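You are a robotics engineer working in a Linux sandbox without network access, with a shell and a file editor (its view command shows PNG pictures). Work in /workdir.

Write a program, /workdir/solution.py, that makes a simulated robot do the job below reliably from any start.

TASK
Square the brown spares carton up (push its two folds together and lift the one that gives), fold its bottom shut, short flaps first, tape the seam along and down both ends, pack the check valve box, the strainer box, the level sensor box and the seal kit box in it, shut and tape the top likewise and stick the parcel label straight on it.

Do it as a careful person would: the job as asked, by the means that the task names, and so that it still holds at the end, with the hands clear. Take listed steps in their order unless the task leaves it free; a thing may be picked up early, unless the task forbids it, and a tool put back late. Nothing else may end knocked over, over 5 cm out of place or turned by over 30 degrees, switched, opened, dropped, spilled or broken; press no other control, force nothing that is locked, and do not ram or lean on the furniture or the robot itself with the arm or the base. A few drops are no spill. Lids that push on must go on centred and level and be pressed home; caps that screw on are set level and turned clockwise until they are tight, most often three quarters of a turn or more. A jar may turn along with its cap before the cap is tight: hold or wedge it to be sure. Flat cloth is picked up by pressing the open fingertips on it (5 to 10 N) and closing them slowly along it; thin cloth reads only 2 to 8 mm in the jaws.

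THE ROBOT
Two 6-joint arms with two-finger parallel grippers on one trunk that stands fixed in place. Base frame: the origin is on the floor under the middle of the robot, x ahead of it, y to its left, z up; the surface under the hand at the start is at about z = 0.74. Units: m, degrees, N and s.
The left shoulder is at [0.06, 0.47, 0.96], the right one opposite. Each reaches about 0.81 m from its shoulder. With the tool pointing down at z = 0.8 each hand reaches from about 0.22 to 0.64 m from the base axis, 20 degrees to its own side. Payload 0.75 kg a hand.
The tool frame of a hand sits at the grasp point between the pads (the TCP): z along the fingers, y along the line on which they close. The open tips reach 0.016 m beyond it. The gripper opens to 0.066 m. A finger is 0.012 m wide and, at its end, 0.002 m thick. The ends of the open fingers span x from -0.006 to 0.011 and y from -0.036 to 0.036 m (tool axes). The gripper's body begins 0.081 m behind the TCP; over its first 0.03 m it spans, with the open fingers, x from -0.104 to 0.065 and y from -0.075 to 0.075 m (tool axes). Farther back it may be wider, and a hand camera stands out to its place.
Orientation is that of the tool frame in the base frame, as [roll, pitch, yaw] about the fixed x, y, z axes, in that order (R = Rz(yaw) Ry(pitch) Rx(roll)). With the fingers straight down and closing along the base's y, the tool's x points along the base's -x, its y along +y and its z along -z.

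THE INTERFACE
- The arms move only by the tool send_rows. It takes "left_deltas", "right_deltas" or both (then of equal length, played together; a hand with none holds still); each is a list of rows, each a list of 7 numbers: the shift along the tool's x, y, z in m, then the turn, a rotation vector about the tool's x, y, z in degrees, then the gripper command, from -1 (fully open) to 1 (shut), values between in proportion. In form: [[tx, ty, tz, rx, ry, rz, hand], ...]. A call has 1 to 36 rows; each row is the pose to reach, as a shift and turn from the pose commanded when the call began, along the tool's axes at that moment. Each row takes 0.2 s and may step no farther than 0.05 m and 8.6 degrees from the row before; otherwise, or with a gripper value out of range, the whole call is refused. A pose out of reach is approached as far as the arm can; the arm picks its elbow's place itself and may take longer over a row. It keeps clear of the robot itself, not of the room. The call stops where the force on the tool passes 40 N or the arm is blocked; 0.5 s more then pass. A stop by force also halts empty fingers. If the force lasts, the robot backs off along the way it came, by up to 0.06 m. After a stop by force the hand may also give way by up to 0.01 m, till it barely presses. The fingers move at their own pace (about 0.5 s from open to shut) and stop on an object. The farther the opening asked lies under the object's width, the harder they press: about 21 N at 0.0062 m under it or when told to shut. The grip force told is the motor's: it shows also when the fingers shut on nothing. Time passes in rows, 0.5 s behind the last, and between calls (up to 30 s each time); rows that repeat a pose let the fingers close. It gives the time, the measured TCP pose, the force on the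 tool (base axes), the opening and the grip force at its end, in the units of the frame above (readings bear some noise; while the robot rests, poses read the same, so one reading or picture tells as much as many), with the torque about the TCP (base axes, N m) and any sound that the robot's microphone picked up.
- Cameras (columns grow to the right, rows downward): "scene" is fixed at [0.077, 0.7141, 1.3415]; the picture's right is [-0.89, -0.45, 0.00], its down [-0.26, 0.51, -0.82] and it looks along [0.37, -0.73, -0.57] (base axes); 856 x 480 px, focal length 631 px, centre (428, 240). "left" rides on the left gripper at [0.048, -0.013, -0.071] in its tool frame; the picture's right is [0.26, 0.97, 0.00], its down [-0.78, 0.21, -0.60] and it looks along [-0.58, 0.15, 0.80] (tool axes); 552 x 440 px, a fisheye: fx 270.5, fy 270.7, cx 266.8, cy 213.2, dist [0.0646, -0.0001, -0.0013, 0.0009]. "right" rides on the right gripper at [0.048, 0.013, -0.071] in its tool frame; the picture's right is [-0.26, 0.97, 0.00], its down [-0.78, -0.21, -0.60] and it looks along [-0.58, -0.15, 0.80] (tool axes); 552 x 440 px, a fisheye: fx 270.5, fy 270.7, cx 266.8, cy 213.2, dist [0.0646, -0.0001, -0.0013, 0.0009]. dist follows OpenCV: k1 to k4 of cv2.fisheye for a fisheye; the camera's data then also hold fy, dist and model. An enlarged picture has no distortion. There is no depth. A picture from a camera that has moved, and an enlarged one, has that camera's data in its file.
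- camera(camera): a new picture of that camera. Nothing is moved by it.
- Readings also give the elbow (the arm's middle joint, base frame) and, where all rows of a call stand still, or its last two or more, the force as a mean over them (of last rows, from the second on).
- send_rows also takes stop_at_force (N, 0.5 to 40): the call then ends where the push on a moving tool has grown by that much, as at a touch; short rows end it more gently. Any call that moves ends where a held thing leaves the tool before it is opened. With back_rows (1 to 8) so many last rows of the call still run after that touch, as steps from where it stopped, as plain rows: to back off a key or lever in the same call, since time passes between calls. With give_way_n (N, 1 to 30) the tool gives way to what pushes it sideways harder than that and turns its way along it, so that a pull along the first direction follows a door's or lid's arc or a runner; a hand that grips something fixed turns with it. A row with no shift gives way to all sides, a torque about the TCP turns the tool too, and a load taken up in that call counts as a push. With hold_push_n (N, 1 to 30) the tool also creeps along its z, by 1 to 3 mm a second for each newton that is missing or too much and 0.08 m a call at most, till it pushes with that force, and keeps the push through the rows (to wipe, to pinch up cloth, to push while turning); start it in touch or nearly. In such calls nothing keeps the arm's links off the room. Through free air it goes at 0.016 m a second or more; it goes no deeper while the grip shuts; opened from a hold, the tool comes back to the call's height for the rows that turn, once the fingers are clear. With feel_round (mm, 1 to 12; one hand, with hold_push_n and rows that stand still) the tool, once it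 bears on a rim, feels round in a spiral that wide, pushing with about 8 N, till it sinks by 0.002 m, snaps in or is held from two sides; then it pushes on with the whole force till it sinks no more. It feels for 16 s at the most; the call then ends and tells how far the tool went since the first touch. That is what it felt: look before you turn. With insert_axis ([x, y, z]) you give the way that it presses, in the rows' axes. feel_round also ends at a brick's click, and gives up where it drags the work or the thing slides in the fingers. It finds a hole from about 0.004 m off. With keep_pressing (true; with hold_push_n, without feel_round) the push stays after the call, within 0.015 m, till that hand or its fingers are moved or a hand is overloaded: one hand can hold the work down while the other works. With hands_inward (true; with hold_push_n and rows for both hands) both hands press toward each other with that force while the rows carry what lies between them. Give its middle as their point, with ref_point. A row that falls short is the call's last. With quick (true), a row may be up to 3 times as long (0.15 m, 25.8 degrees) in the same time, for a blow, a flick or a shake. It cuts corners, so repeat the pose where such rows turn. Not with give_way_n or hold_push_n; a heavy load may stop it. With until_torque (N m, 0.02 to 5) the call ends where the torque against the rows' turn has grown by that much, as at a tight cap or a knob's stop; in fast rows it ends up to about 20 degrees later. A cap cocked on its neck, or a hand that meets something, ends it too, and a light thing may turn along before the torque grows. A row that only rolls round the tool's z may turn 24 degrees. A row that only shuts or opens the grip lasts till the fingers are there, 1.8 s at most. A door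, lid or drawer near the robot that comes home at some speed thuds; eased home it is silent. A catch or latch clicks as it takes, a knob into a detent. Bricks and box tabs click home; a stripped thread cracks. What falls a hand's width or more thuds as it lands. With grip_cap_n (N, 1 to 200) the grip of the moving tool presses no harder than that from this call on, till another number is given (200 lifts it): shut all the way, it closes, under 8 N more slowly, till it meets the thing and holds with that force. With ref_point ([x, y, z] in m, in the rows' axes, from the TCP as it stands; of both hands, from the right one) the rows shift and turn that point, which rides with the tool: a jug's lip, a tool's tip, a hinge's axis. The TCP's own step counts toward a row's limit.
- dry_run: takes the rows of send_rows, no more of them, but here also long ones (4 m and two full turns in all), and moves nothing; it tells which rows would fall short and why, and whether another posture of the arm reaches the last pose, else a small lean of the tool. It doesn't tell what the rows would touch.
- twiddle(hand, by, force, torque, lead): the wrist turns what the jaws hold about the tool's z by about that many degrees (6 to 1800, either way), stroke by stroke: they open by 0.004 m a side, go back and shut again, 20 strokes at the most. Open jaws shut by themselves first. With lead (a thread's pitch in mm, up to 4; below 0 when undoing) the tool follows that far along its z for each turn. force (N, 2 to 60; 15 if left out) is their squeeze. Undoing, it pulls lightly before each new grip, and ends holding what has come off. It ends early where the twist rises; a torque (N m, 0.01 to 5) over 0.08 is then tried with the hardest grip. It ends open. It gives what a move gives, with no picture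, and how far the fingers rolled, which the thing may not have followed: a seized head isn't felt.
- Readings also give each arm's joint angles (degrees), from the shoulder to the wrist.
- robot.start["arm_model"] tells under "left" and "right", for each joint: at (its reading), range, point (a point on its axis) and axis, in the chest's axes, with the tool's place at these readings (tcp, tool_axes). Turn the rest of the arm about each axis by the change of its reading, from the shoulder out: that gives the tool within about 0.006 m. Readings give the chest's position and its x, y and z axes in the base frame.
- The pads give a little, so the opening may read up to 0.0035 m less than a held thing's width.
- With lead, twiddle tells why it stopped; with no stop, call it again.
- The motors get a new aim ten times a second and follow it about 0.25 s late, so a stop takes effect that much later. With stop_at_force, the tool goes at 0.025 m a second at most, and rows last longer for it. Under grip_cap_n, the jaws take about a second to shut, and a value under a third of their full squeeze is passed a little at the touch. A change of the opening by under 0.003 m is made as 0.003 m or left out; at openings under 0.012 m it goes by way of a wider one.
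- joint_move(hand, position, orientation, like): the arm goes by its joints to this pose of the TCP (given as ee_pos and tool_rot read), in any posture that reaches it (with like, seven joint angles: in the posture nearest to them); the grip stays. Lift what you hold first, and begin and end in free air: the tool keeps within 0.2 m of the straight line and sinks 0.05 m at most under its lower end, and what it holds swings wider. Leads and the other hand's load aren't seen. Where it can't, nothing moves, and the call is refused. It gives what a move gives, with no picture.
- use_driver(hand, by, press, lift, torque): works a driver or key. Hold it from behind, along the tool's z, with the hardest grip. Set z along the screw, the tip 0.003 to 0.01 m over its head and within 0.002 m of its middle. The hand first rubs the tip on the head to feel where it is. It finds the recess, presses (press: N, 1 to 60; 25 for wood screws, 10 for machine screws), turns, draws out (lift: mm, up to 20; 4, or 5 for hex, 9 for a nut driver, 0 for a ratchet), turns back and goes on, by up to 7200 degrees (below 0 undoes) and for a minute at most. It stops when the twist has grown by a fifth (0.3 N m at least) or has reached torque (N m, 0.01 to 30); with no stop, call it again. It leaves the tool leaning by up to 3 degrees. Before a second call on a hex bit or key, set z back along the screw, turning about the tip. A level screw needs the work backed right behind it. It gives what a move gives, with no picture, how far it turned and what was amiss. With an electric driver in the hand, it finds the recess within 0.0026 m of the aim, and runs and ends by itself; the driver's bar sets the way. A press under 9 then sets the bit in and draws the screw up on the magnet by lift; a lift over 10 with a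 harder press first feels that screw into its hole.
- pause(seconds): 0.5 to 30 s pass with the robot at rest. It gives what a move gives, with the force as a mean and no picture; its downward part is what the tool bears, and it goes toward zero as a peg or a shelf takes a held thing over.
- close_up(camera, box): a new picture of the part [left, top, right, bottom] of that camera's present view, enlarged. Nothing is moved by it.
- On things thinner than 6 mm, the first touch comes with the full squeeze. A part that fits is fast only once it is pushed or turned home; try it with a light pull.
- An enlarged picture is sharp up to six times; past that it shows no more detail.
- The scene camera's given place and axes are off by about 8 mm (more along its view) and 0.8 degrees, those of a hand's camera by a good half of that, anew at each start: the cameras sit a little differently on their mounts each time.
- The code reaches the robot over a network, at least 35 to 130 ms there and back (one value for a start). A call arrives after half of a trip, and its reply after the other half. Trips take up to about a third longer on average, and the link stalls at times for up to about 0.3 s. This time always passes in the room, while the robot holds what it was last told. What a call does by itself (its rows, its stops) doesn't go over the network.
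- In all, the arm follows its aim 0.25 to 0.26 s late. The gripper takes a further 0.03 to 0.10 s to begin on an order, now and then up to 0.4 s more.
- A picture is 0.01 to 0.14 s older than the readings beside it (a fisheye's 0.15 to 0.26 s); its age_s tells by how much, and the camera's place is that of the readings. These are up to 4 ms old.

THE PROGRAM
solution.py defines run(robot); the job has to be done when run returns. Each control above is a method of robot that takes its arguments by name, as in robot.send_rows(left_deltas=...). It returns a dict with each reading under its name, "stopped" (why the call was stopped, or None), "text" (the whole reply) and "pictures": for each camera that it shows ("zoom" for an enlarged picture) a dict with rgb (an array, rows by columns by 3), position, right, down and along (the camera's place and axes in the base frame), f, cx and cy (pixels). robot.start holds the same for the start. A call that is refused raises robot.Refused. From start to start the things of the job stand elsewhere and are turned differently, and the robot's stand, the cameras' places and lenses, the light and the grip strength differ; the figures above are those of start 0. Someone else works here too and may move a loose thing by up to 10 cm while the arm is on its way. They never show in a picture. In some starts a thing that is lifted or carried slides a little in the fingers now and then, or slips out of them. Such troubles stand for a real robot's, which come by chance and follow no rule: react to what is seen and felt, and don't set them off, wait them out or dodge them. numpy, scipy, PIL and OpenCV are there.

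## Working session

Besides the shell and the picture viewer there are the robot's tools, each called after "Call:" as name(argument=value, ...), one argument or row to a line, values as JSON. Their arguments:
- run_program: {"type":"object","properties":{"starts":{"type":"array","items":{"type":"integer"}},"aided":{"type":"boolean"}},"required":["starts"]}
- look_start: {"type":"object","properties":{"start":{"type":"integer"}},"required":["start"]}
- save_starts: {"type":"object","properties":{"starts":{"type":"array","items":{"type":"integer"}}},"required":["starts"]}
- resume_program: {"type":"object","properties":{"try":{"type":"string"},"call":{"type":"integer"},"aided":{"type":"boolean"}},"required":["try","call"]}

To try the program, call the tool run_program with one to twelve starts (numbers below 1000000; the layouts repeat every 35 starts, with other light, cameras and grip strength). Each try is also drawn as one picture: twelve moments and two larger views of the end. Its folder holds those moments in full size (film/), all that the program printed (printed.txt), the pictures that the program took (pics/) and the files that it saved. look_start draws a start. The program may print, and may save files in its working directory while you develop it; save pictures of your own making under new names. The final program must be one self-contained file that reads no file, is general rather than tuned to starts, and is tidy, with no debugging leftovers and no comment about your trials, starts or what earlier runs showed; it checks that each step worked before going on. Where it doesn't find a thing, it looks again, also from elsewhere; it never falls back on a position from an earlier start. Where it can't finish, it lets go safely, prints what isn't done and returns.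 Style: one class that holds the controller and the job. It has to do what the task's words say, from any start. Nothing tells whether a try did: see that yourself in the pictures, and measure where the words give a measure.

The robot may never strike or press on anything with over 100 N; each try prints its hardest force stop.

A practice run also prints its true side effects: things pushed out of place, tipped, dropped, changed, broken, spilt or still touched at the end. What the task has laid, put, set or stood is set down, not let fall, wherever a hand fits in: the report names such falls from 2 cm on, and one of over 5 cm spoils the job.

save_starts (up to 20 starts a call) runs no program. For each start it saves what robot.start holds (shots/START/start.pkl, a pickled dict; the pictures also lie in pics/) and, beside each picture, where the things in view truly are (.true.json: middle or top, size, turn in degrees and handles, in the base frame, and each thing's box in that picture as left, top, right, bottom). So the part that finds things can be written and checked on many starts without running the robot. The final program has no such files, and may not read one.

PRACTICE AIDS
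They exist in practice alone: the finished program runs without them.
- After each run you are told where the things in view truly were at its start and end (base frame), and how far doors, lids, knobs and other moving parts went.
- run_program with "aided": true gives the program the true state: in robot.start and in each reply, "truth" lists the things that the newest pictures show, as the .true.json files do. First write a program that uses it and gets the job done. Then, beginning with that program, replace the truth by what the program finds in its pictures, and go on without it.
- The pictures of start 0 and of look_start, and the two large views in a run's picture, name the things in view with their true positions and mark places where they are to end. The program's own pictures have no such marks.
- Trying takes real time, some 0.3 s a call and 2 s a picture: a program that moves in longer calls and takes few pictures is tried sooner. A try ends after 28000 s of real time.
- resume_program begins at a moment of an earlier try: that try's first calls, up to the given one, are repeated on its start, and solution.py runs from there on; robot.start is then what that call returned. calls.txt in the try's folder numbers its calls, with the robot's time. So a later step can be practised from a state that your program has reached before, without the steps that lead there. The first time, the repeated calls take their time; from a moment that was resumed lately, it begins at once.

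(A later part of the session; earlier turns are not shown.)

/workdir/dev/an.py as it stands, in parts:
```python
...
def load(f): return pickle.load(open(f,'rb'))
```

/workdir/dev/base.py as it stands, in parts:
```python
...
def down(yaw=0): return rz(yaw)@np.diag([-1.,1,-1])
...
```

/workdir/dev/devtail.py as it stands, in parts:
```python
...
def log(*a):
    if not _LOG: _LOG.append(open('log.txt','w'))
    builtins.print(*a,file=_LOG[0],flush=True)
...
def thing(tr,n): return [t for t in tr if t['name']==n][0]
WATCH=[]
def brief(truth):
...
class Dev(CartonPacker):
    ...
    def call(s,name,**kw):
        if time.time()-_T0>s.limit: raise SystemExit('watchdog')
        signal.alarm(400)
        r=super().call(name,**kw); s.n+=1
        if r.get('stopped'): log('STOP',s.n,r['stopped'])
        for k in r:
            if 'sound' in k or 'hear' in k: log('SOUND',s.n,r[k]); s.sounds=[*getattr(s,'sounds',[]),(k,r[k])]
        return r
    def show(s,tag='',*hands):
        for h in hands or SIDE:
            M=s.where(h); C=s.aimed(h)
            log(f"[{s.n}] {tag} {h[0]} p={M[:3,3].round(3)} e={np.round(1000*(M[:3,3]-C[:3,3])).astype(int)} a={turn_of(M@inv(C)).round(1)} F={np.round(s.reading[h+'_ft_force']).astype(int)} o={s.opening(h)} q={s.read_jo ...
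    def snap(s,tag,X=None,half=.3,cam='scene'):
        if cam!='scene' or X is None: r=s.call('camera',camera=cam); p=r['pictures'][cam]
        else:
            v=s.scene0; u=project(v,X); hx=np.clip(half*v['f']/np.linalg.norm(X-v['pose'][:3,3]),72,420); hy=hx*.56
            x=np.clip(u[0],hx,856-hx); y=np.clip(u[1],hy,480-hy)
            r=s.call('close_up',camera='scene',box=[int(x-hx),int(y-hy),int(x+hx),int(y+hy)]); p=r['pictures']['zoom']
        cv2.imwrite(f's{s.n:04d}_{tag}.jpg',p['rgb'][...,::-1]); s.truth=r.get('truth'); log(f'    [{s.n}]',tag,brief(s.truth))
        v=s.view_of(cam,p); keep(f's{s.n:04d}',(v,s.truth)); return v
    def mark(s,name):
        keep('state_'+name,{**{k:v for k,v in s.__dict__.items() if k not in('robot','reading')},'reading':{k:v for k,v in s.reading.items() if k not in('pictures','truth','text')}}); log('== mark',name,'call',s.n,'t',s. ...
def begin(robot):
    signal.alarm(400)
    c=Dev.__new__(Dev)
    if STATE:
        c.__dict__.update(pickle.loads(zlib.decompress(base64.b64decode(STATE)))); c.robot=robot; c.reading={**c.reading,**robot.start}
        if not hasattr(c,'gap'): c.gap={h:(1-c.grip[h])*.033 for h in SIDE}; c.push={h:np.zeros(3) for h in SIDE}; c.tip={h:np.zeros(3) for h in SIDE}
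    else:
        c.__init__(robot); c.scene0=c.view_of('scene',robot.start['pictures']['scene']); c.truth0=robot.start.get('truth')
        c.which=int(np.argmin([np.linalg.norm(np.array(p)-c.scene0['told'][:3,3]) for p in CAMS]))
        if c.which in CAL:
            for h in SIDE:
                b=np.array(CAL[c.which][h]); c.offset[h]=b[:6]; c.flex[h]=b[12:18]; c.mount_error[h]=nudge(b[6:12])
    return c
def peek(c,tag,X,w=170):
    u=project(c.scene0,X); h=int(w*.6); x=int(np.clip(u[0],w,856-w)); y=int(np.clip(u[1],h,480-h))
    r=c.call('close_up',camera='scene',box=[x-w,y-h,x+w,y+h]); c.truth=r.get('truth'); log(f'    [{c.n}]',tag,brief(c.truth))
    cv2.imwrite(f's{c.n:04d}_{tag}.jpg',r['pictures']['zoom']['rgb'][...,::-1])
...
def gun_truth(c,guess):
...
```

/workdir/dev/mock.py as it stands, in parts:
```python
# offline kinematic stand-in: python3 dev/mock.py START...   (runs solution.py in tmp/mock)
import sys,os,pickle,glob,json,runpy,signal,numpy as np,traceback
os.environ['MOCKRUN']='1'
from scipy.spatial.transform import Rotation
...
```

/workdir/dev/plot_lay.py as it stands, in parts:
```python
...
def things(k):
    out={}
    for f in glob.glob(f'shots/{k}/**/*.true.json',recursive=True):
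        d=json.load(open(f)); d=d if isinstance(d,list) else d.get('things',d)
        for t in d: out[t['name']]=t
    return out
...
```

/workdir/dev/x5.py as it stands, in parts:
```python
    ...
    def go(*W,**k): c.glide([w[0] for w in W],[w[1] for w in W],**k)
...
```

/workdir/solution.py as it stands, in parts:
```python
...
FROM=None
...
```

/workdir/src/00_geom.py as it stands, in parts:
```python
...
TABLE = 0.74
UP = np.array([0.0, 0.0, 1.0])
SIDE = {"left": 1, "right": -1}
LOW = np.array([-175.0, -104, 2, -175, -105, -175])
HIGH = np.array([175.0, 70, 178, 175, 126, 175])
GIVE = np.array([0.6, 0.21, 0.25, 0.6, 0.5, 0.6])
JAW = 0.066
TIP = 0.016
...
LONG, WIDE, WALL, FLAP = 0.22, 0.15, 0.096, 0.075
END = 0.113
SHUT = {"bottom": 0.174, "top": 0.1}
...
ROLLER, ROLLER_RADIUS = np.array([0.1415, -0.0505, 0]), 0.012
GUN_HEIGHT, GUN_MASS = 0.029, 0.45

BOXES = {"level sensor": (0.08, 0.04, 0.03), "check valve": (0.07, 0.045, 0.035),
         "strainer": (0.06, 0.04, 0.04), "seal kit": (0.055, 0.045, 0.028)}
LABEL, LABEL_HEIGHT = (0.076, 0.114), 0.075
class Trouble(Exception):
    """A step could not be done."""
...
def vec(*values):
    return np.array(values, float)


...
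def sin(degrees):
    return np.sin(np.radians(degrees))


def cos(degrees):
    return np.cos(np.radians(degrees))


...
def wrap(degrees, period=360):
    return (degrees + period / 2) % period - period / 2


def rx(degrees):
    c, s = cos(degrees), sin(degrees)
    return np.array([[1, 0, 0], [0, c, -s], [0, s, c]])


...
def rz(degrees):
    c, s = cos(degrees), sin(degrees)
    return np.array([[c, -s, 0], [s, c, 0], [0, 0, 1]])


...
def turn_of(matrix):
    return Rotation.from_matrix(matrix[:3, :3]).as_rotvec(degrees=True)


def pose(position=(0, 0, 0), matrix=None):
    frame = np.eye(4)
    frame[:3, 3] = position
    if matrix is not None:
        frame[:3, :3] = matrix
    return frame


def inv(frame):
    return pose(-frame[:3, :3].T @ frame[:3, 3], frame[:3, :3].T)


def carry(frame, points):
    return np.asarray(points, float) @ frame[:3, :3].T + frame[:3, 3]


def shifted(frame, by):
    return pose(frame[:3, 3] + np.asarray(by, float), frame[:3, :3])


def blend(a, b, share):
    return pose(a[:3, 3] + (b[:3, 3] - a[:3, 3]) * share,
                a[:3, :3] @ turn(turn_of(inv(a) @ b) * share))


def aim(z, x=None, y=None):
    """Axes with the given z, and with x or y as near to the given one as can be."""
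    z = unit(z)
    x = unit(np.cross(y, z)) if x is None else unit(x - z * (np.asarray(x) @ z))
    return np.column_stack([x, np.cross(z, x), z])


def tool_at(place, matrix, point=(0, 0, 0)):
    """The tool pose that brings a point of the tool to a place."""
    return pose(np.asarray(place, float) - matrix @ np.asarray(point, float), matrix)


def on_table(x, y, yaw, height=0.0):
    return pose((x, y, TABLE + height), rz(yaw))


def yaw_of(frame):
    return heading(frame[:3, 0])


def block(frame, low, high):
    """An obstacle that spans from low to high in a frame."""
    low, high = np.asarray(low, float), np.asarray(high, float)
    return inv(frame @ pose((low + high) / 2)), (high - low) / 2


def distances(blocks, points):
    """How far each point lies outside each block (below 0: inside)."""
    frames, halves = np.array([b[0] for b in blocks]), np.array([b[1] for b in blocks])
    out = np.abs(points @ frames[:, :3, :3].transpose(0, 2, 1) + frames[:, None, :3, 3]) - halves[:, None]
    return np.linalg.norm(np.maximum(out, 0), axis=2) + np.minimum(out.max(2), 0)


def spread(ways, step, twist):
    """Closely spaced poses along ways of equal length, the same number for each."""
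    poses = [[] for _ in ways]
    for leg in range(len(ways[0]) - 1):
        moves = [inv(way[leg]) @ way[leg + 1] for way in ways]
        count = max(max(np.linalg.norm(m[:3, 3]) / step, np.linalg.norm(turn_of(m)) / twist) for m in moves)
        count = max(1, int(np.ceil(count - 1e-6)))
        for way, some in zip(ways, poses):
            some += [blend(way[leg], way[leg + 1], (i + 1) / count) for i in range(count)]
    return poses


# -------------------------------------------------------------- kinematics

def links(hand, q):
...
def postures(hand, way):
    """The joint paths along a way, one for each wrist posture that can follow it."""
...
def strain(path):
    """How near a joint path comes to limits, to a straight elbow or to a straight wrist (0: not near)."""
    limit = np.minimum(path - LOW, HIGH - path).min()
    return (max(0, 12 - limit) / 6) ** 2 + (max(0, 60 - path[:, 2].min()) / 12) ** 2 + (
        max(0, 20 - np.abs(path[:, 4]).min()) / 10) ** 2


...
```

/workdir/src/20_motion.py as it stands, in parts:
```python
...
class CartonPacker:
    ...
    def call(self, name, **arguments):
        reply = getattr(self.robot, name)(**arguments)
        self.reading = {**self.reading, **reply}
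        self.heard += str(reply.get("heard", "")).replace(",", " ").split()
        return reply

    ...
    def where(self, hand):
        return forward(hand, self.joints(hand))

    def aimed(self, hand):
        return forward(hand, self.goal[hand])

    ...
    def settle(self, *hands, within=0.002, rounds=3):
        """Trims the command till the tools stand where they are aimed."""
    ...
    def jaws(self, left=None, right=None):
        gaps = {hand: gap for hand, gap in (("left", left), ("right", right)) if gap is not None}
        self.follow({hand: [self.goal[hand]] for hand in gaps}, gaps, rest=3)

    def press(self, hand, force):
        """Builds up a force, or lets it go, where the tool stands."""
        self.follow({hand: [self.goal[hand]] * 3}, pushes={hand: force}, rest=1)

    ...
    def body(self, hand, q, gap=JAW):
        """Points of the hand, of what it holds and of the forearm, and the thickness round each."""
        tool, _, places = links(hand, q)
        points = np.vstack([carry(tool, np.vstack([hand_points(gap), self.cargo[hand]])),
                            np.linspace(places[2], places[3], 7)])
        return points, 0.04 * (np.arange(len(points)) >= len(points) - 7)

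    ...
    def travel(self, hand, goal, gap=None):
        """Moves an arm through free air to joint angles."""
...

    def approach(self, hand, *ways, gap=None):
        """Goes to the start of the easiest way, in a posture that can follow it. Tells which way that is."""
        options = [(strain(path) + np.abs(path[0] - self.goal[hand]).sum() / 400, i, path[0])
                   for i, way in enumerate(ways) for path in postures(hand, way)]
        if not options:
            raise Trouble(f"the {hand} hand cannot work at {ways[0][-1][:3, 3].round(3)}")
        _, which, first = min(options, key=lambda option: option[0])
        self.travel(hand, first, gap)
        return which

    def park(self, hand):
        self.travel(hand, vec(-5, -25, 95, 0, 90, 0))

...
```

View /workdir/tmp/m.png

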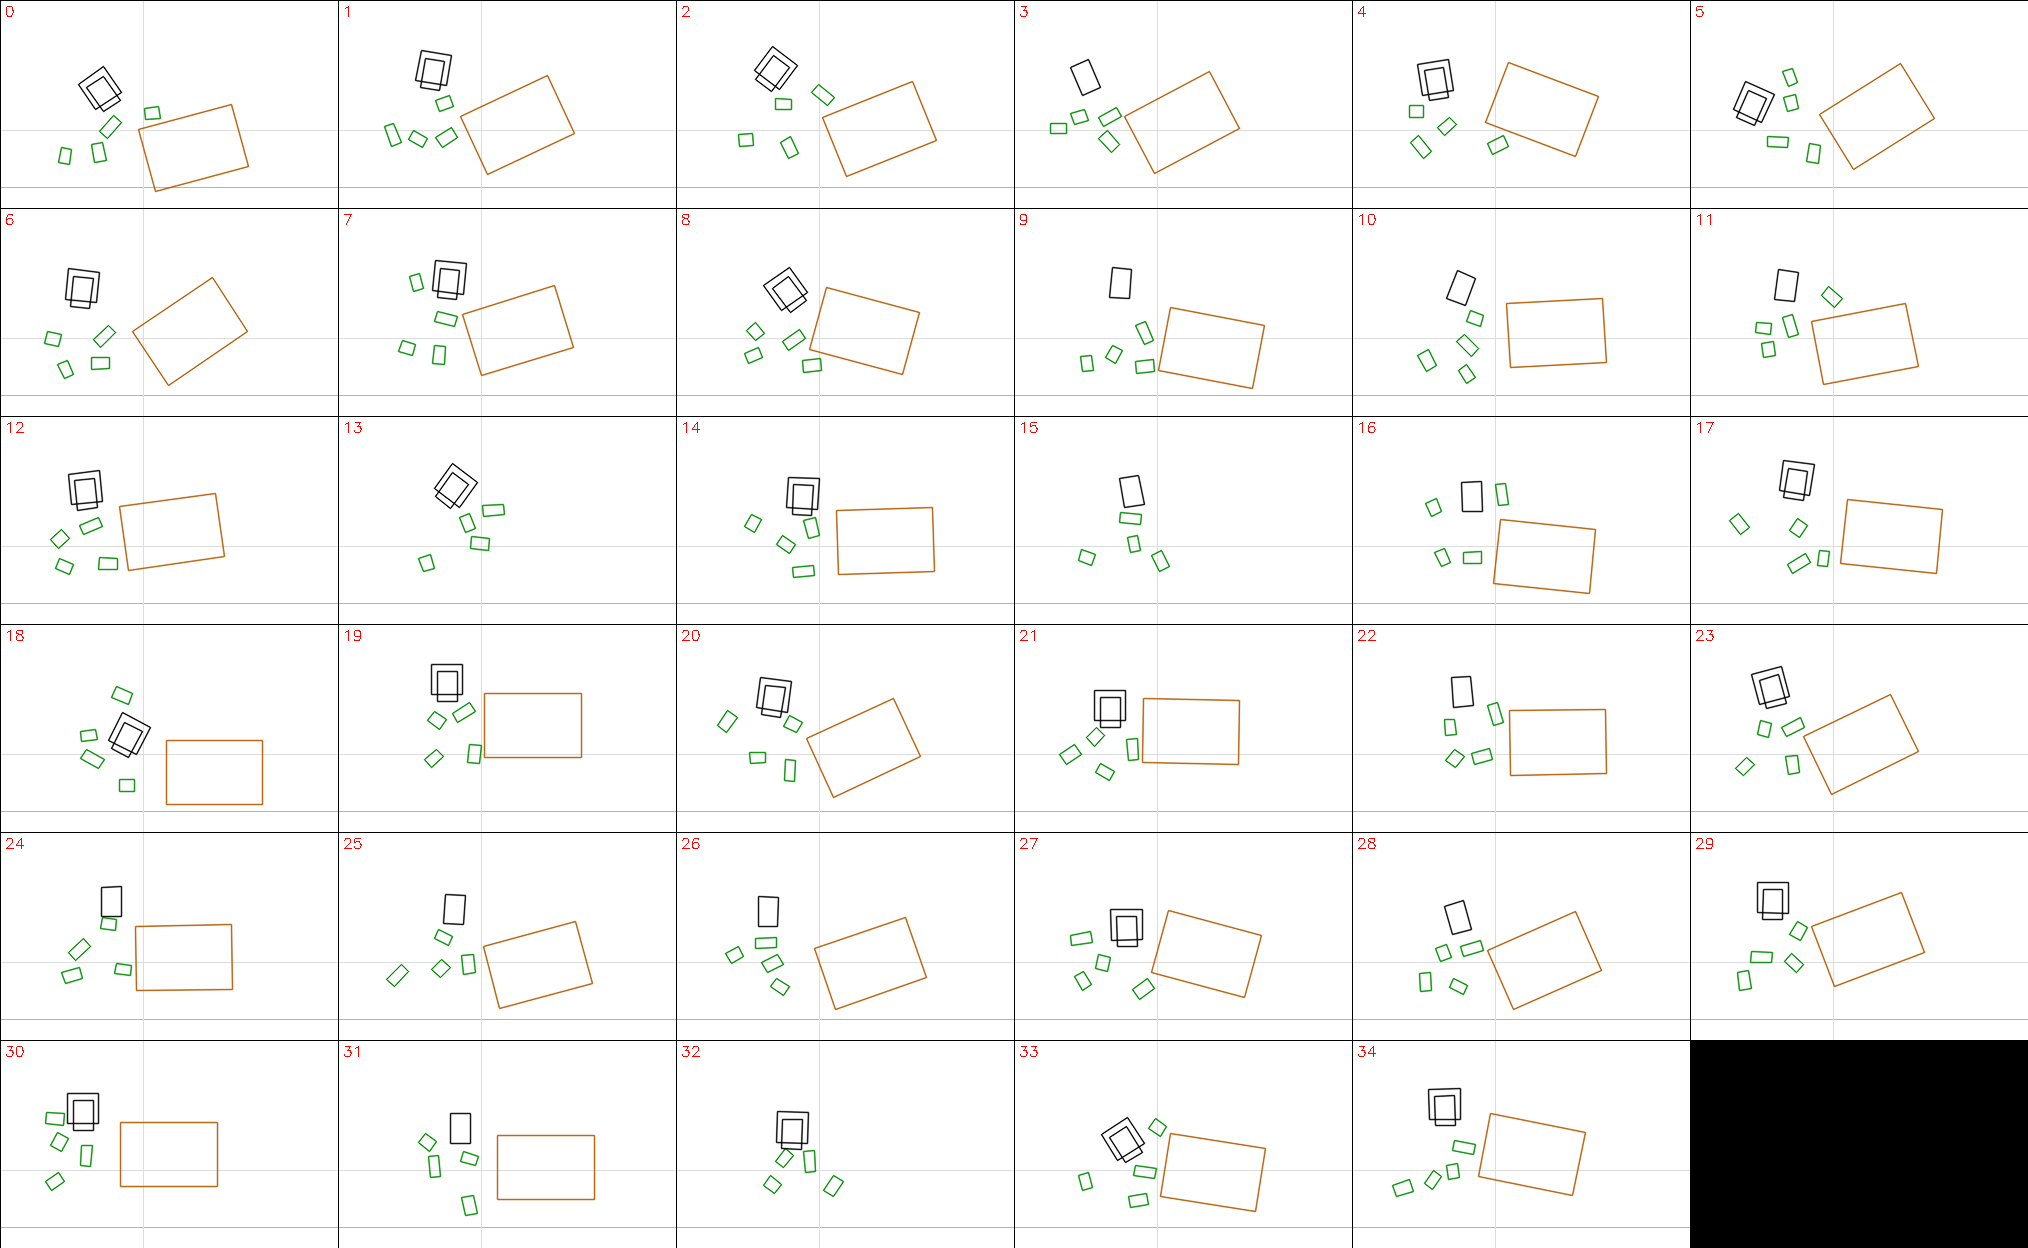

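```bash
cd /workdir && python3 - <<'E'
import re
s=open('src/20_motion.py').read()
old=s[s.index('    def approach(self'):s.index('    def park(self')]
new='''    def effort(self, hand, path):
        """How awkward a joint path is: near limits, or near things that are not being worked on."""
        blocks = [value for name, value in self.blocks.items() if name != "carton"]
        bodies = [self.body(hand, q) for q in path[::-3]]
        return strain(path) + max(np.maximum(0.012 + thick - distances(blocks, points), 0).sum()
                                  for points, thick in bodies) / 0.01

    def approach(self, hand, *ways, gap=None):
        """Goes to the start of the easiest way, in a posture that can follow it. Tells which way that is."""
        options = [(self.effort(hand, path) + np.abs(path[0] - self.goal[hand]).sum() / 400, i, path[0])
                   for i, way in enumerate(ways) for path in postures(hand, way)]
        if not options:
            raise Trouble(f"the {hand} hand cannot work at {ways[0][-1][:3, 3].round(3)}")
        _, which, first = min(options, key=lambda option: option[0])
        self.travel(hand, first, gap)
        return which

    def line_up(self, tool, stations, gaps):
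        """Brings hands to the first station of a move, each rolled as suits it. Gives the rolled tool function."""
        rolls = {}
        for hand, gap in gaps.items():
            ways = [[tool(hand, *station) @ roll for station in stations] for roll in ROLLS]
            rolls[hand] = ROLLS[self.approach(hand, *ways, gap=gap)]
        return lambda hand, *station: tool(hand, *station) @ rolls[hand]

    def both(self, tool, stations, **options):
        self.glide(*[[tool(hand, *station) for station in stations] for hand in SIDE], **options)

    def back_off(self, hand, by):
        self.glide(**{hand: shifted(self.aimed(hand), by)}, step=0.012, pushes={hand: np.zeros(3)})

'''
s=s.replace(old,new)
open('src/20_motion.py','w').write(s)
g=open('src/00_geom.py').read()
g=g.replace('''def spread(ways''','''def leaning(tilt, toward, camera="across"):
    """Tool axes that point down and lean back toward a heading, with the hand's camera across, under or over."""
    back = vec(cos(toward), sin(toward), 0)
    front = {"across": np.cross(UP, back), "under": back - UP, "over": UP - back}[camera]
    return aim(-back * sin(tilt) - UP * cos(tilt), front)


def spread(ways''')
g=g.replace('''# -------------------------------------------------------------- kinematics
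''','''ROLLS = (pose(), pose(matrix=rz(180)))


# -------------------------------------------------------------- kinematics
''')
g=g.replace('''SIDE = {"left": 1, "right": -1}
''','''SIDE = {"left": 1, "right": -1}
OWN_END = {"left": 0, "right": 180}
''')
open('src/00_geom.py','w').write(g)
E
cat > src/50_carton.py <<'E'
    # ---- squaring and turning the carton

    def set_carton(self, frame, height, half=(0.115, 0.08)):
        self.carton = frame
        self.blocks["carton"] = block(frame, (-half[0], -half[1], 0), (*half, height))

    def square_up(self):
        """Pushes the folds together, lifts the right one and bends the tube past square so that it stays open."""
        flat = self.carton

        def stop(x, z):
            return flat @ tool_at((x, 0, z), leaning(42, 0), (0, 0, TIP))

        def chisel(x, z, tilt=40):
            return flat @ tool_at((x, 0, z), leaning(tilt, 180) @ rz(180), (0, 0.033, TIP))

        def arc(angle, reach, tilt=40):
            return chisel(-LONG / 2 - reach * cos(angle), 0.0035 + reach * sin(angle), tilt)

        over = [shifted(arc(angle, WIDE, 3), -UP * 0.011 * min(1, (150 - angle) / 40)) for angle in range(90, 146, 5)]
        ways = {"left": [stop(0.135, 0.12), stop(0.107, 0), stop(0.27, 0.15)],
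                "right": [chisel(-0.285, 0.12), arc(0, 0.15), arc(45, 0.15), arc(90, 0.15), over[0], over[-1]]}
        self.approach("left", ways["left"], gap=0)
        self.approach("right", ways["right"], gap=JAW)
        self.glide(stop(0.13, 0.02), chisel(-0.28, 0.02))
        self.settle(*SIDE)
        self.glide(stop(0.122, 0.0025), chisel(-0.272, 0.009), step=0.006)
        self.settle(*SIDE, within=0.001)
        self.glide(stop(0.107, 0.0025), chisel(-0.25, 0.009), step=0.004)
        self.glide(right=[arc(angle, 0.138) for angle in range(4, 21, 2)])
        self.glide(right=[arc(angle, 0.143 if angle < 61 else 0.146) for angle in range(22, 91, 4)])
        self.glide(right=arc(90, 0.146, 3))
        self.glide(right=arc(90, 0.139, 3), step=0.003)
        self.glide(left=[stop(0.135, 0.004), stop(0.16, 0.1), stop(0.27, 0.15)], step=0.015)
        self.glide(right=over, step=0.01, rest=2)
        self.glide(right=over[::-1], step=0.01)
        self.back_off("right", flat[:3, :3] @ vec(-0.02, 0, 0.04))
        self.set_carton(flat, 0.156, (0.14, 0.125))

    def turn_over(self, grip, roll, goal, level):
        """Squeezes the end walls between both hands, rolls the carton about its length and sets it down.

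        grip is where the roll's axis passes through the carton, goal is the table frame under that axis at
        the end and level the axis's height there.
        """
        start = self.carton @ pose((0, *grip))
        lift = max(grip[1], level) + 0.04

        def tip(hand, out, height, share=0.0, angle=0.0):
            axis = blend(start, goal, share)
            axis[2, 3] = TABLE + height
            if hand == "left":
                return axis @ tool_at((out, 0, 0), leaning(55, 0), (0, 0, TIP))
            if roll == 90:
                axes = rx(angle) @ leaning(90, 180) @ rz(180)
            else:
                axes = rx(angle) @ leaning(90 - 35 * cos(angle), 180, "over")
            return axis @ tool_at((-out, 0, 0), axes, (0, 0, TIP))

        held = END - 0.0095
        turning = [(held, lift, angle / roll, angle) for angle in np.arange(0, roll + 1, 15.0)]
        stations = [(0.15, grip[1] + 0.03), (0.14, grip[1]), *turning, (held, level, 1, roll), (0.15, level, 1, roll)]
        tip = self.line_up(tip, stations, {"left": 0, "right": JAW})
        self.both(tip, stations[1:2])
        self.settle(*SIDE)
        self.both(tip, [(END + 0.005, grip[1])], step=0.005)
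        self.both(tip, [(held, grip[1])], step=0.003)
        self.both(tip, turning, step=0.01, twist=5)
        self.both(tip, [(held, level, 1, roll)], step=0.008)
        self.both(tip, stations[-1:], step=0.008)

    # ---- flaps

    def fold_short_flaps(self, side):
        """Bends both short flaps far in, so that they stay about level when let go."""
        carton, hinge = self.carton, SHUT[side] - 0.006

        def straddle(hand, angle, off=0.002, out=0.045):
            s = SIDE[hand]
            axes = leaning(np.interp(angle, (0, 60, 100, 150), (50, 45, 33, 20)), OWN_END[hand])
            place = (s * (LONG / 2 - out * sin(angle) + off * cos(angle)), 0, hinge + out * cos(angle) + off * sin(angle))
            return carton @ tool_at(place, axes, (0, 0.034 * np.sign(axes[2, 1]), TIP))

        bend = [(angle,) for angle in range(0, 137 if side == "bottom" else 133, 4)]
        straddle = self.line_up(straddle, [(0, 0.05), *bend[::4]], dict.fromkeys(SIDE, JAW))
        self.both(straddle, [(0, 0.015)])
        self.settle(*SIDE)
        self.both(straddle, bend)
        self.settle(*SIDE)
        self.call("pause", seconds=28)
        self.both(straddle, [*bend[:12:-3], (50, 0.04, 0.07)])
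        self.set_carton(carton, SHUT[side] + FLAP)

    def fold_long_flaps(self, side, goal, splay=(0, 0)):
        """Pinches and folds both long flaps, takes the carton to the goal and leaves the left hand holding them down."""
        start, shut = self.carton, SHUT[side]

        def pinch(hand, share, back=0.0, way=0.0, rise=0.0):
            s, first = SIDE[hand], splay[hand == "right"]
            flap = blend(start, goal, way) @ pose((0, s * 0.073, shut - 0.0025 + rise), rx(s * (first + (74 - first) * share)))
            return flap @ tool_at((s * 0.088, 0, 0.052), leaning(60, OWN_END[hand], "over"), (0, 0, back))

        def clamp(y, z):
            return goal @ tool_at((0.07, y, shut + z), leaning(45, 0, "under"), (0.006, 0, TIP))

        folding = [(share, 0, 0, -0.003) for share in np.linspace(0, 1, 16)]
        moving = [(1, 0, way, 0) for way in np.linspace(0, 1, 5)]
        pinch = self.line_up(pinch, [(0, 0.08), *folding[::3], *moving], dict.fromkeys(SIDE, 0.05))
        self.settle(*SIDE)
        self.both(pinch, [(0,)], step=0.01)
        self.settle(*SIDE)
        self.jaws(0, 0)
        self.both(pinch, folding, twist=5)
        self.both(pinch, moving, step=0.008, twist=3)
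        self.settle(*SIDE, within=0.003)
        self.set_carton(goal, shut + 0.055)
        self.call("pause", seconds=10)
        eased = (42 - splay[0]) / (74 - splay[0])
        self.glide(left=[pinch("left", share, 0, 1) for share in np.linspace(0.97, eased, 6)], twist=5)
        self.jaws(left=0.025)
        self.glide(left=pinch("left", eased, 0.06, 1), step=0.015)
        self.approach("left", [clamp(0.012, 0.085), clamp(0, 0)], gap=JAW)
        self.glide(left=clamp(0.012, 0.055))
        self.settle("left")
        self.glide(left=[clamp(0.012, 0.038), clamp(0.005, 0.027), clamp(0, 0.017)], step=0.006, rest=2,
                   gaps={"left": [JAW, JAW, 0.055]}, pushes={"left": -UP * 6})
        self.jaws(right=0.012)
        self.glide(right=[pinch("right", 0.95, 0.05, 1), pinch("right", 0.95, 0.09, 1, 0.04)], step=0.012)
        self.glide(left=clamp(0, 0), step=0.004, rest=2, gaps={"left": [0.055, 0.046]}, pushes={"left": -UP * 17})
        self.set_carton(goal, shut)

E
cat > src/60_tape.py <<'E'
    # ---- taping

    @staticmethod
    def gun_grip(gun):
        return gun @ pose((-0.045, -0.017, -0.004), aim(vec(cos(48), 0, -sin(48)), vec(1, 0, 0)))

    def take_gun(self):
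        grip = self.gun_grip(self.gun)
        self.approach("right", [shifted(grip, UP * 0.12), grip, shifted(grip, UP * 0.22)], gap=0.05)
        self.settle("right")
        self.glide(right=grip, step=0.01)
        self.settle("right")
        self.jaws(right=0)
        self.blocks.pop("gun", None)
        self.hold_gun(pose((-0.047, -0.012, -0.008), aim(vec(cos(36), 0, -sin(36)), vec(1, 0, 0))))
        self.glide(right=shifted(grip, UP * 0.22), step=0.015, rest=2)

    def hold_gun(self, held):
        """Notes how the gun sits in the right hand: held is the tool's pose in the gun's frame."""
        self.held = held
        self.load["right"] = (GUN_MASS, carry(inv(held), (0.02, 0, 0)))
        self.tip["right"] = carry(inv(held), ROLLER)
        self.cargo["right"] = carry(inv(held), GUN_OUTLINE)

    def put_gun_back(self):
        grip = self.gun_grip(self.gun)
        self.approach("right", [shifted(grip, UP * 0.15), grip])
        self.glide(right=shifted(grip, UP * 0.05))
        self.settle("right")
        self.glide(right=grip, step=0.005)
        self.load["right"], self.tip["right"], self.cargo["right"] = None, np.zeros(3), np.zeros((0, 3))
        self.jaws(right=0.05)
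        self.back_off("right", UP * 0.12)
        self.set_gun(self.gun)

    def set_gun(self, gun):
        self.gun = gun
        self.blocks["gun"] = block(gun, GUN_OUTLINE.min(0), GUN_OUTLINE.max(0))

    def tape_seam(self, side):
        """Rolls one strip up the right end, along the seam and down the left end, and cuts it."""
        carton, shut, r = self.carton, SHUT[side], ROLLER_RADIUS
        along = carton[:3, 0]

        def roller(x, z, lean):
            axes = aim(vec(0, 1, 0), vec(-sin(lean), 0, -cos(lean)))
            return carton @ tool_at((x, 0, shut + z), axes, ROLLER) @ self.held

        def corner(z):
            return carton @ tool_at((0.06, -0.06, shut + z), leaning(52, -38, "under"), (0.006, 0, TIP))

        def roll(stations, push, step=0.005):
            self.glide(right=[roller(*station) for station in stations], step=step, twist=3, pushes={"right": push})

        wall, depth, first = END + r, 0.05, -55
        course = [(-wall - 0.04, 0.06, -30), (-wall - 0.025, -depth, first), (-wall, 0.03, -30), (0, r, 0),
                  (wall, r, 35), (wall, 0, 70), (wall, -depth, 70), (wall, -depth, 35)]
        self.approach("right", [roller(*station) for station in course])
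        self.settle("right")
        self.check_held_gun()
        self.glide(right=roller(*course[1]), step=0.012)
        self.settle("right")
        roll([(-wall, -depth, first)], along * 0, step=0.004)
        self.press("right", along * 4)
        roll([(-wall, -0.02, -60), (-wall, 0, -55)], along * 4 + UP, step=0.004)
        roll([(-wall, 0.02, -45), (-END - 0.005, 0.026, -25)], along * 2)
        roll([(-END + 0.012, r + 0.003, -12)], -UP * 6 + along * 2)
        roll([(-0.015, r, -8)], -UP * 6 + along * 2, step=0.006)
        self.back_off("left", UP * 0.02)
        self.glide(left=[corner(0.025), corner(0.005)], gaps={"left": 0})
        self.glide(left=corner(0), step=0.002, pushes={"left": -UP * 12})
        roll([(0.05, r, 10), (END - 0.01, r, 33)], -UP * 6 + along, step=0.006)
        roll([(END + 0.005, r, 45), (wall + 0.008, 0.004, 62), (wall + 0.008, -0.01, 70)], -UP)
        roll([(wall, -0.012, 70)], -along * 4 - UP, step=0.002)
        roll([(wall, -0.06, 70)], -along * 4 - UP, step=0.004)
        roll([(wall, -0.06, 45), (wall + 0.004, -0.062, 34)], -along * 2)
        roll([(wall + 0.04, -0.05, 25)], along * 0, step=0.008)
        roll([(wall + 0.04, 0.04, 15), (0.05, 0.09, 0), (-0.08, 0.1, -10)], along * 0, step=0.02)
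        self.back_off("left", UP * 0.05)

E
python3 - <<'E'
g=open('/workdir/src/00_geom.py').read()
g=g.replace('''GUN_HEIGHT, GUN_MASS = 0.029, 0.45
''','''GUN_HEIGHT, GUN_MASS = 0.029, 0.45
GUN_OUTLINE = np.array([(x, y, z) for z in (-0.027, 0.025) for x, y in (
    (-0.154, -0.017), (-0.016, 0.01), (0, 0.047), (0.037, 0.063), (0.09, 0.03), (0.154, -0.05), (0.135, -0.063))])
''')
open('/workdir/src/00_geom.py','w').write(g)
d=open('/workdir/dev/devtail.py').read()
d=d.replace('''        if not hasattr(c,'gap'):''','''        for k,v in dict(heard=[],cargo={h:np.zeros((0,3)) for h in SIDE},things={},blocks={"table": block(pose(), (0, -2, 0), (2, 2, TABLE)),"stand": block(pose(), (-1, -0.7, 0), (0.18, 0.7, 0.83))}).items(): c.__dict__.setdefault(k,v)
        if not hasattr(c,'gap'):''')
d=d.replace('''            if 'sound' in k or 'hear' in k: log('SOUND',s.n,r[k]); s.sounds=[*getattr(s,'sounds',[]),(k,r[k])]
        return r
''','''            if 'sound' in k or 'hear' in k: log('SOUND',s.n,r[k])
        return r
    def glide(s,*a,**k):
        super().glide(*a,**k)
        if SPY and not MOCK:
            f=sys._getframe(1)
            while f.f_code.co_name in('both','roll','back_off'): f=f.f_back
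            SPY[0](s,f'{f.f_code.co_name[:9]}{f.f_lineno-f.f_code.co_firstlineno}')
''')
d=d.replace("WATCH=[]","import sys\nWATCH=[]; SPY=[]")
open('/workdir/dev/devtail.py','w').write(d)
E
cat > dev/truthful.py <<'E'
# truth in place of perception
def carton_truth(c,guess):
    """table frame under the carton's middle, x along the seam as near to the guess as can be"""
    peek(c,'k',carry(guess,(0,0,.12)),230)
    if MOCK: return guess
    T={t['name'].replace('brown spares carton','').strip():t for t in c.truth}
    t=T['']; yaw=yaw_of(guess)+wrap(t['yaw']-yaw_of(guess),180); R=rz(yaw)
    if 'back wall' in T: m=(np.array(t['centre'])+T['back wall']['centre'])/2
    else: m=np.array(t['centre'])-R[:,1]*.0735*np.sign((np.array(t['centre'])-guess[:3,3])@R[:,1])
    K=on_table(m[0],m[1],yaw); log('carton',m.round(3),round(yaw,1),'off',(1000*(inv(guess)@K)[:2,3]).round(),round(yaw-yaw_of(guess),1)); return K
def spy(c,tag):
    peek(c,tag,carry(c.carton,(0,0,.15)),200); K=c.carton
    o=' '.join(f"{h[0]}e{(1000*(c.where(h)-c.aimed(h))[:3,3]@K[:3,:3]).round().astype(int)}" for h in SIDE)
    if c.load['right'] and any(t['name']=='blue tape gun' for t in c.truth):
        G=inv(K)@gun_truth(c,c.where('right')@inv(c.held))
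        o+=f" roller {(1000*carry(G,ROLLER)).round().astype(int)} lean {np.degrees(np.arctan2(-G[0,0],-G[2,0])):.0f} side {np.degrees(np.arcsin(G[2,2])):.0f} yaw {np.degrees(np.arcsin(G[0,2])):.0f}"
    log(tag,o)
def _held(c):
    c.snap('hang',cam='right')
    if MOCK: return
    G=gun_truth(c,c.where('right')@inv(c.held)); new=inv(G)@c.where('right'); log('held',new[:3,3].round(3),turn_of(new@inv(c.held)).round(1)); c.hold_gun(new)
Dev.check_held_gun=_held
def obstacles(c):
    for t in c.truth0:
        if 'box' in t['name'] or 'feeder' in t['name']:
            h=np.array(t['size'])/2; F=pose(t['centre'],rz(t['yaw'])); c.blocks[t['name'].replace(' box','')]=block(F,-h,h); c.things[t['name'].replace(' box','')]=F
def end_views(c,side):
    for hand in SIDE:
        if c.load[hand]: continue
        s=SIDE[hand]; T=c.carton@pose((s*.19,0,SHUT[side]+.06),leaning(20,OWN_END[hand],'under'))
        c.approach(hand,[T],gap=JAW); c.snap('wall',cam=hand)
E
python3 - <<'E'
m=open('/workdir/mk').read()
m=m.replace("open('dev/consts.py').read()+","open('dev/consts.py').read()+open('dev/truthful.py').read()+")
open('/workdir/mk','w').write(m)
E
cat > dev/y1.py <<'E'
TAPE=on_table(.405,-.18,130)
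def run(robot):
    c=begin(robot); SPY[:]=[spy]
    if FROM=='shorts136':
        obstacles(c); c.set_gun(on_table(.494,-.589,12,GUN_HEIGHT))
        c.set_carton(carton_truth(c,c.K),.25); c.fold_long_flaps('bottom',TAPE); c.set_carton(carton_truth(c,TAPE),.174); c.mark('hold')
        SPY[:]=[]; c.take_gun(); c.mark('gun'); SPY[:]=[spy]
    c.tape_seam('bottom'); c.mark('taped'); SPY[:]=[]
    c.put_gun_back(); c.set_carton(carton_truth(c,c.carton),.174); end_views(c,'bottom'); c.mark('back')
E
./mk dev/y1.py 023_start14 shorts136 && time timeout 250 python3 dev/mock.py 14 && cat tmp/mock/log.txt | cut -c1-150 | tail
```

```text
resume call 58
14 ok t=186
    [59] k C=[0.308, -0.104, 0.864] yaw -97.0 tilt 90 bbf=0 bw=92 fbf=0 lbf=85 ltf=-0 lw=88 rbf=83 rtf=-0 rw=88
    [83] k C=[0.308, -0.104, 0.864] yaw -97.0 tilt 90 bbf=0 bw=92 fbf=0 lbf=85 ltf=-0 lw=88 rbf=83 rtf=-0 rw=88
== mark hold call 83 t 61.6 wall 0
== mark gun call 90 t 78.2 wall 0
    [94] hang C=[0.308, -0.104, 0.864] yaw -97.0 tilt 90 bbf=0 bw=92 fbf=0 lbf=85 ltf=-0 lw=88 rbf=83 rtf=-0 rw=88
== mark taped call 114 t 155.60000000000002 wall 0
    [121] k C=[0.308, -0.104, 0.864] yaw -97.0 tilt 90 bbf=0 bw=92 fbf=0 lbf=85 ltf=-0 lw=88 rbf=83 rtf=-0 rw=88
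    [123] wall C=[0.308, -0.104, 0.864] yaw -97.0 tilt 90 bbf=0 bw=92 fbf=0 lbf=85 ltf=-0 lw=88 rbf=83 rtf=-0 rw=88
    [126] wall C=[0.308, -0.104, 0.864] yaw -97.0 tilt 90 bbf=0 bw=92 fbf=0 lbf=85 ltf=-0 lw=88 rbf=83 rtf=-0 rw=88
== mark back call 126 t 186.2000000000001 wall 0
real	0m1.813s
user	0m1.563s
sys	0m0.167s
```

Call:
resume_program(
  try="023_start14",
  call=58,
  aided=true,
)

```text
start 14: the program ran to its end; ended at 314 s after 91 calls; force stops 0; side effects: none; picture: runs/039_start14/film.png
truly, at the start (base frame, m): brown spares carton middle [0.417, -0.181, 0.742], turned -88.0 degrees; check valve box middle [0.47, 0.027, 0.757], turned -165.0 degrees; brown spares carton inside top [0.375, -0.183, 0.818], turned -88.0 degrees; strainer box middle [0.405, 0.126, 0.76], turned 55.0 degrees; level sensor box middle [0.302, 0.059, 0.755], turned 96.0 degrees; seal kit box middle [0.488, 0.253, 0.754], turned 151.0 degrees; parcel label middle [0.577, 0.062, 0.815], turned -93.0 degrees; brown spares carton left bottom flap middle [0.333, -0.149, 0.748], turned to 0.0 degrees (shut 90.0, open 0.0); brown spares carton left wall middle [0.415, -0.146, 0.748], turned to 2.0 degrees (shut 90.0, open 0.0); brown spares carton front bottom flap middle [0.33, -0.185, 0.742], turned to 0.0 degrees (shut 90.0, open 0.0); brown spares carton left top flap middle [0.498, -0.143, 0.748], turned to 0.0 degrees (shut 90.0, open 0.0); brown spares carton front top flap middle [0.503, -0.178, 0.742], turned to 0.0 degrees (shut 90.0, open 0.0); brown spares carton back bottom flap middle [0.336, -0.334, 0.751], turned to 0.0 degrees (shut 90.0, open 0.0); brown spares carton back wall middle [0.422, -0.331, 0.751], turned to 178.0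 degrees (shut 90.0, open 0.0); brown spares carton back top flap middle [0.508, -0.328, 0.751], turned to 0.0 degrees (shut 90.0, open 0.0); label feeder middle [0.603, 0.061, 0.777], turned -93.0 degrees
truly, at the end (base frame, m): brown spares carton middle [0.341, -0.223, 0.864], turned -53.0 degrees; check valve box middle [0.47, 0.027, 0.757], turned -165.0 degrees; brown spares carton inside top [0.403, -0.177, 0.906], turned -53.0 degrees; strainer box middle [0.405, 0.127, 0.76], turned 55.0 degrees; level sensor box middle [0.302, 0.059, 0.755], turned 96.0 degrees; seal kit box middle [0.488, 0.253, 0.754], turned 151.0 degrees; parcel label middle [0.577, 0.062, 0.815], turned -93.0 degrees; brown spares carton right bottom flap middle [0.45, -0.237, 0.908], turned to 90.0 degrees (shut 90.0, open 0.0); brown spares carton right wall middle [0.472, -0.269, 0.864], turned to 87.4 degrees (shut 90.0, open 0.0); brown spares carton left bottom flap middle [0.359, -0.121, 0.908], turned to 90.0 degrees (shut 90.0, open 0.0); brown spares carton left wall middle [0.337, -0.09, 0.864], turned to 87.4 degrees (shut 90.0, open 0.0); brown spares carton back bottom flap middle [0.437, -0.159, 0.912], turned to 90.3 degrees (shut 90.0, open 0.0); brown spares carton front bottom flap middle [0.372, -0.2, 0.912], turned to 90.2 degrees (shut 90.0, open 0.0); brown spares carton right top flap middle [0.472, -0.269, 0.782], turned to -0.0 degrees (shut 90.0, open 0.0); brown spares carton left top flap middle [0.337, -0.09, 0.782], turned to -0.0 degrees (shut 90.0, open 0.0); brown spares carton back wall middle [0.468, -0.136, 0.864], turned to 92.6 degrees (shut 90.0, open 0.0)
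truly, parts that move: brown spares carton left bottom flap turns from 90 (shut) to 0 (open) degrees: 0 at the start, 0 to 140.2 on the way, 90 at the end; brown spares carton left wall turns from 90 (shut) to 0 (open) degrees: 2 at the start, 2 to 135.1 on the way, 87.4 at the end; brown spares carton front bottom flap turns from 90 (shut) to 0 (open) degrees: 0 at the start, 0 to 90.3 on the way, 90.2 at the end; brown spares carton left top flap turns from 90 (shut) to 0 (open) degrees: 0 at the start, 0 to 0 on the way, -0 at the end; brown spares carton front top flap turns from 90 (shut) to 0 (open) degrees: 0 at the start, -1.1 to 3 on the way, -0.4 at the end; brown spares carton back bottom flap turns from 90 (shut) to 0 (open) degrees: 0 at the start, 0 to 90.3 on the way, 90.3 at the end; brown spares carton back wall turns from 90 (shut) to 0 (open) degrees: 178 at the start, 45 to 178 on the way, 92.6 at the end; brown spares carton back top flap turns from 90 (shut) to 0 (open) degrees: 0 at the start, -1 to 1.7 on the way, 1 at the end
```

```bash
cd /workdir && ./lg2 039_start14 130; ls runs/039_start14/*.jpg | sed 's/.*\///' | tr '\n' ' '
```

```text
carton [ 0.384 -0.117 0.864] 83.0 off [0. 1.] 1.0
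fold_long16 le[0 4 1] re[1 1 0]
fold_long19 le[-2 -1 6] re[ 2 -3 7]
fold_long20 le[ 1 -1 5] re[0 1 1]
fold_long25 le[-3 -1 0] re[0 1 1]
fold_long27 le[ 0 3 -14] re[0 0 0]
fold_long29 le[1 2 4] re[0 0 1]
fold_long31 le[-2 1 2] re[0 0 0]
fold_long34 le[-3 -1 1] re[ 0 1 -3]
fold_long35 le[ 0 -3 1] re[ 0 1 -2]
carton [ 0.405 -0.18 0.864] 127.0 off [0. 0.] -3.0
== mark hold call 93 t 192.7 wall 173
== mark gun call 99 t 208.6 wall 190
held [-0.045 -0.009 -0.01 ] [-0.1 -0.1 -0.2]
tape_seam21 le[ 0 -3 1] re[1 1 0] roller [-150 0 122] lean -54 side -1 yaw -1
tape_seam23 le[ 0 -3 1] re[-1 0 -4] roller [-126 0 119] lean -55 side -1 yaw -1
SOUND 107 rip, rip
tape_seam25 le[ 0 -3 1] re[ 3 -1 -6] roller [-126 0 156] lean -51 side -1 yaw -2
tape_seam26 le[ 0 -3 1] re[ 5 -3 -4] roller [-119 -2 193] lean -23 side 1 yaw 0
SOUND 111 rip
tape_seam27 le[ 1 -4 0] re[ 5 0 -4] roller [-97 -1 185] lean -13 side 1 yaw 1
SOUND 113 rip, rip, rip
tape_seam28 le[ 1 -4 0] re[ 6 1 -1] roller [ -9 0 186] lean -9 side 1 yaw 1
tape_seam29 le[ 1 -4 -6] re[ 5 1 -1] roller [ -9 0 186] lean -9 side 1 yaw 1
tape_seam30 le[-3 -4 -1] re[ 6 2 -1] roller [ -9 0 186] lean -9 side 1 yaw 1
tape_seam31 le[-2 -5 1] re[ 6 2 -1] roller [ -9 0 186] lean -9 side 1 yaw 1
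SOUND 121 rip, rip, rip, rip
SOUND 122 rip
tape_seam32 le[-1 -5 1] re[ 3 2 -7] roller [ 97 0 186] lean 33 side -0 yaw 1
tape_seam33 le[-1 -5 1] re[1 0 0] roller [129 -2 175] lean 69 side -2 yaw 2
tape_seam34 le[-1 -5 1] re[-4 0 -5] roller [126 -1 156] lean 64 side -2 yaw 2
SOUND 128 snap, rip
tape_seam35 le[-1 -5 1] re[-5 -3 1] roller [126 -3 111] lean 63 side -2 yaw 3
tape_seam36 le[-1 -5 1] re[ 0 0 -1] roller [141 -5 110] lean 28 side -1 yaw 2
tape_seam37 le[-1 -5 1] re[ 0 1 -7] roller [174 -3 117] lean 20 side -0 yaw 1
SOUND 134 snap
tape_seam38 le[-1 -5 1] re[ 0 0 -2] roller [-76 3 272] lean -12 side 0 yaw -2
tape_seam39 le[-1 -5 -7] re[-1 -1 -3] roller [-77 3 271] lean -12 side 0 yaw -3
== mark taped call 137 t 283.4 wall 283
carton [ 0.404 -0.18 0.864] 127.0 off [1. 0.] 0.0
== mark back call 149 t 313.9 wall 305
s0059_k.jpg s0064_fold_long16.jpg s0068_fold_long19.jpg s0070_fold_long20.jpg s0076_fold_long25.jpg s0079_fold_long27.jpg s0083_fold_long29.jpg s0087_fold_long31.jpg s0090_fold_long34.jpg s0092_fold_long35.jpg s0093_k.jpg s0101_hang.jpg s0103_tape_seam21.jpg s0105_tape_seam23.jpg s0108_tape_seam25.jpg s0110_tape_seam26.jpg s0112_tape_seam27.jpg s0114_tape_seam28.jpg s0116_tape_seam29.jpg s0118_tape_seam30.jpg s0120_tape_seam31.jpg s0123_tape_seam32.jpg s0125_tape_seam33.jpg s0127_tape_seam34.jpg s0129_tape_seam35.jpg s0131_tape_seam36.jpg s0133_tape_seam37.jpg s0135_tape_seam38.jpg s0137_tape_seam39.jpg s0144_k.jpg s0146_wall.jpg s0149_wall.jpg 
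```

```bash
cd /workdir && ./mt 039_start14 3 0.7 125 129 131 144 146 149
```

```text
(no output)
```

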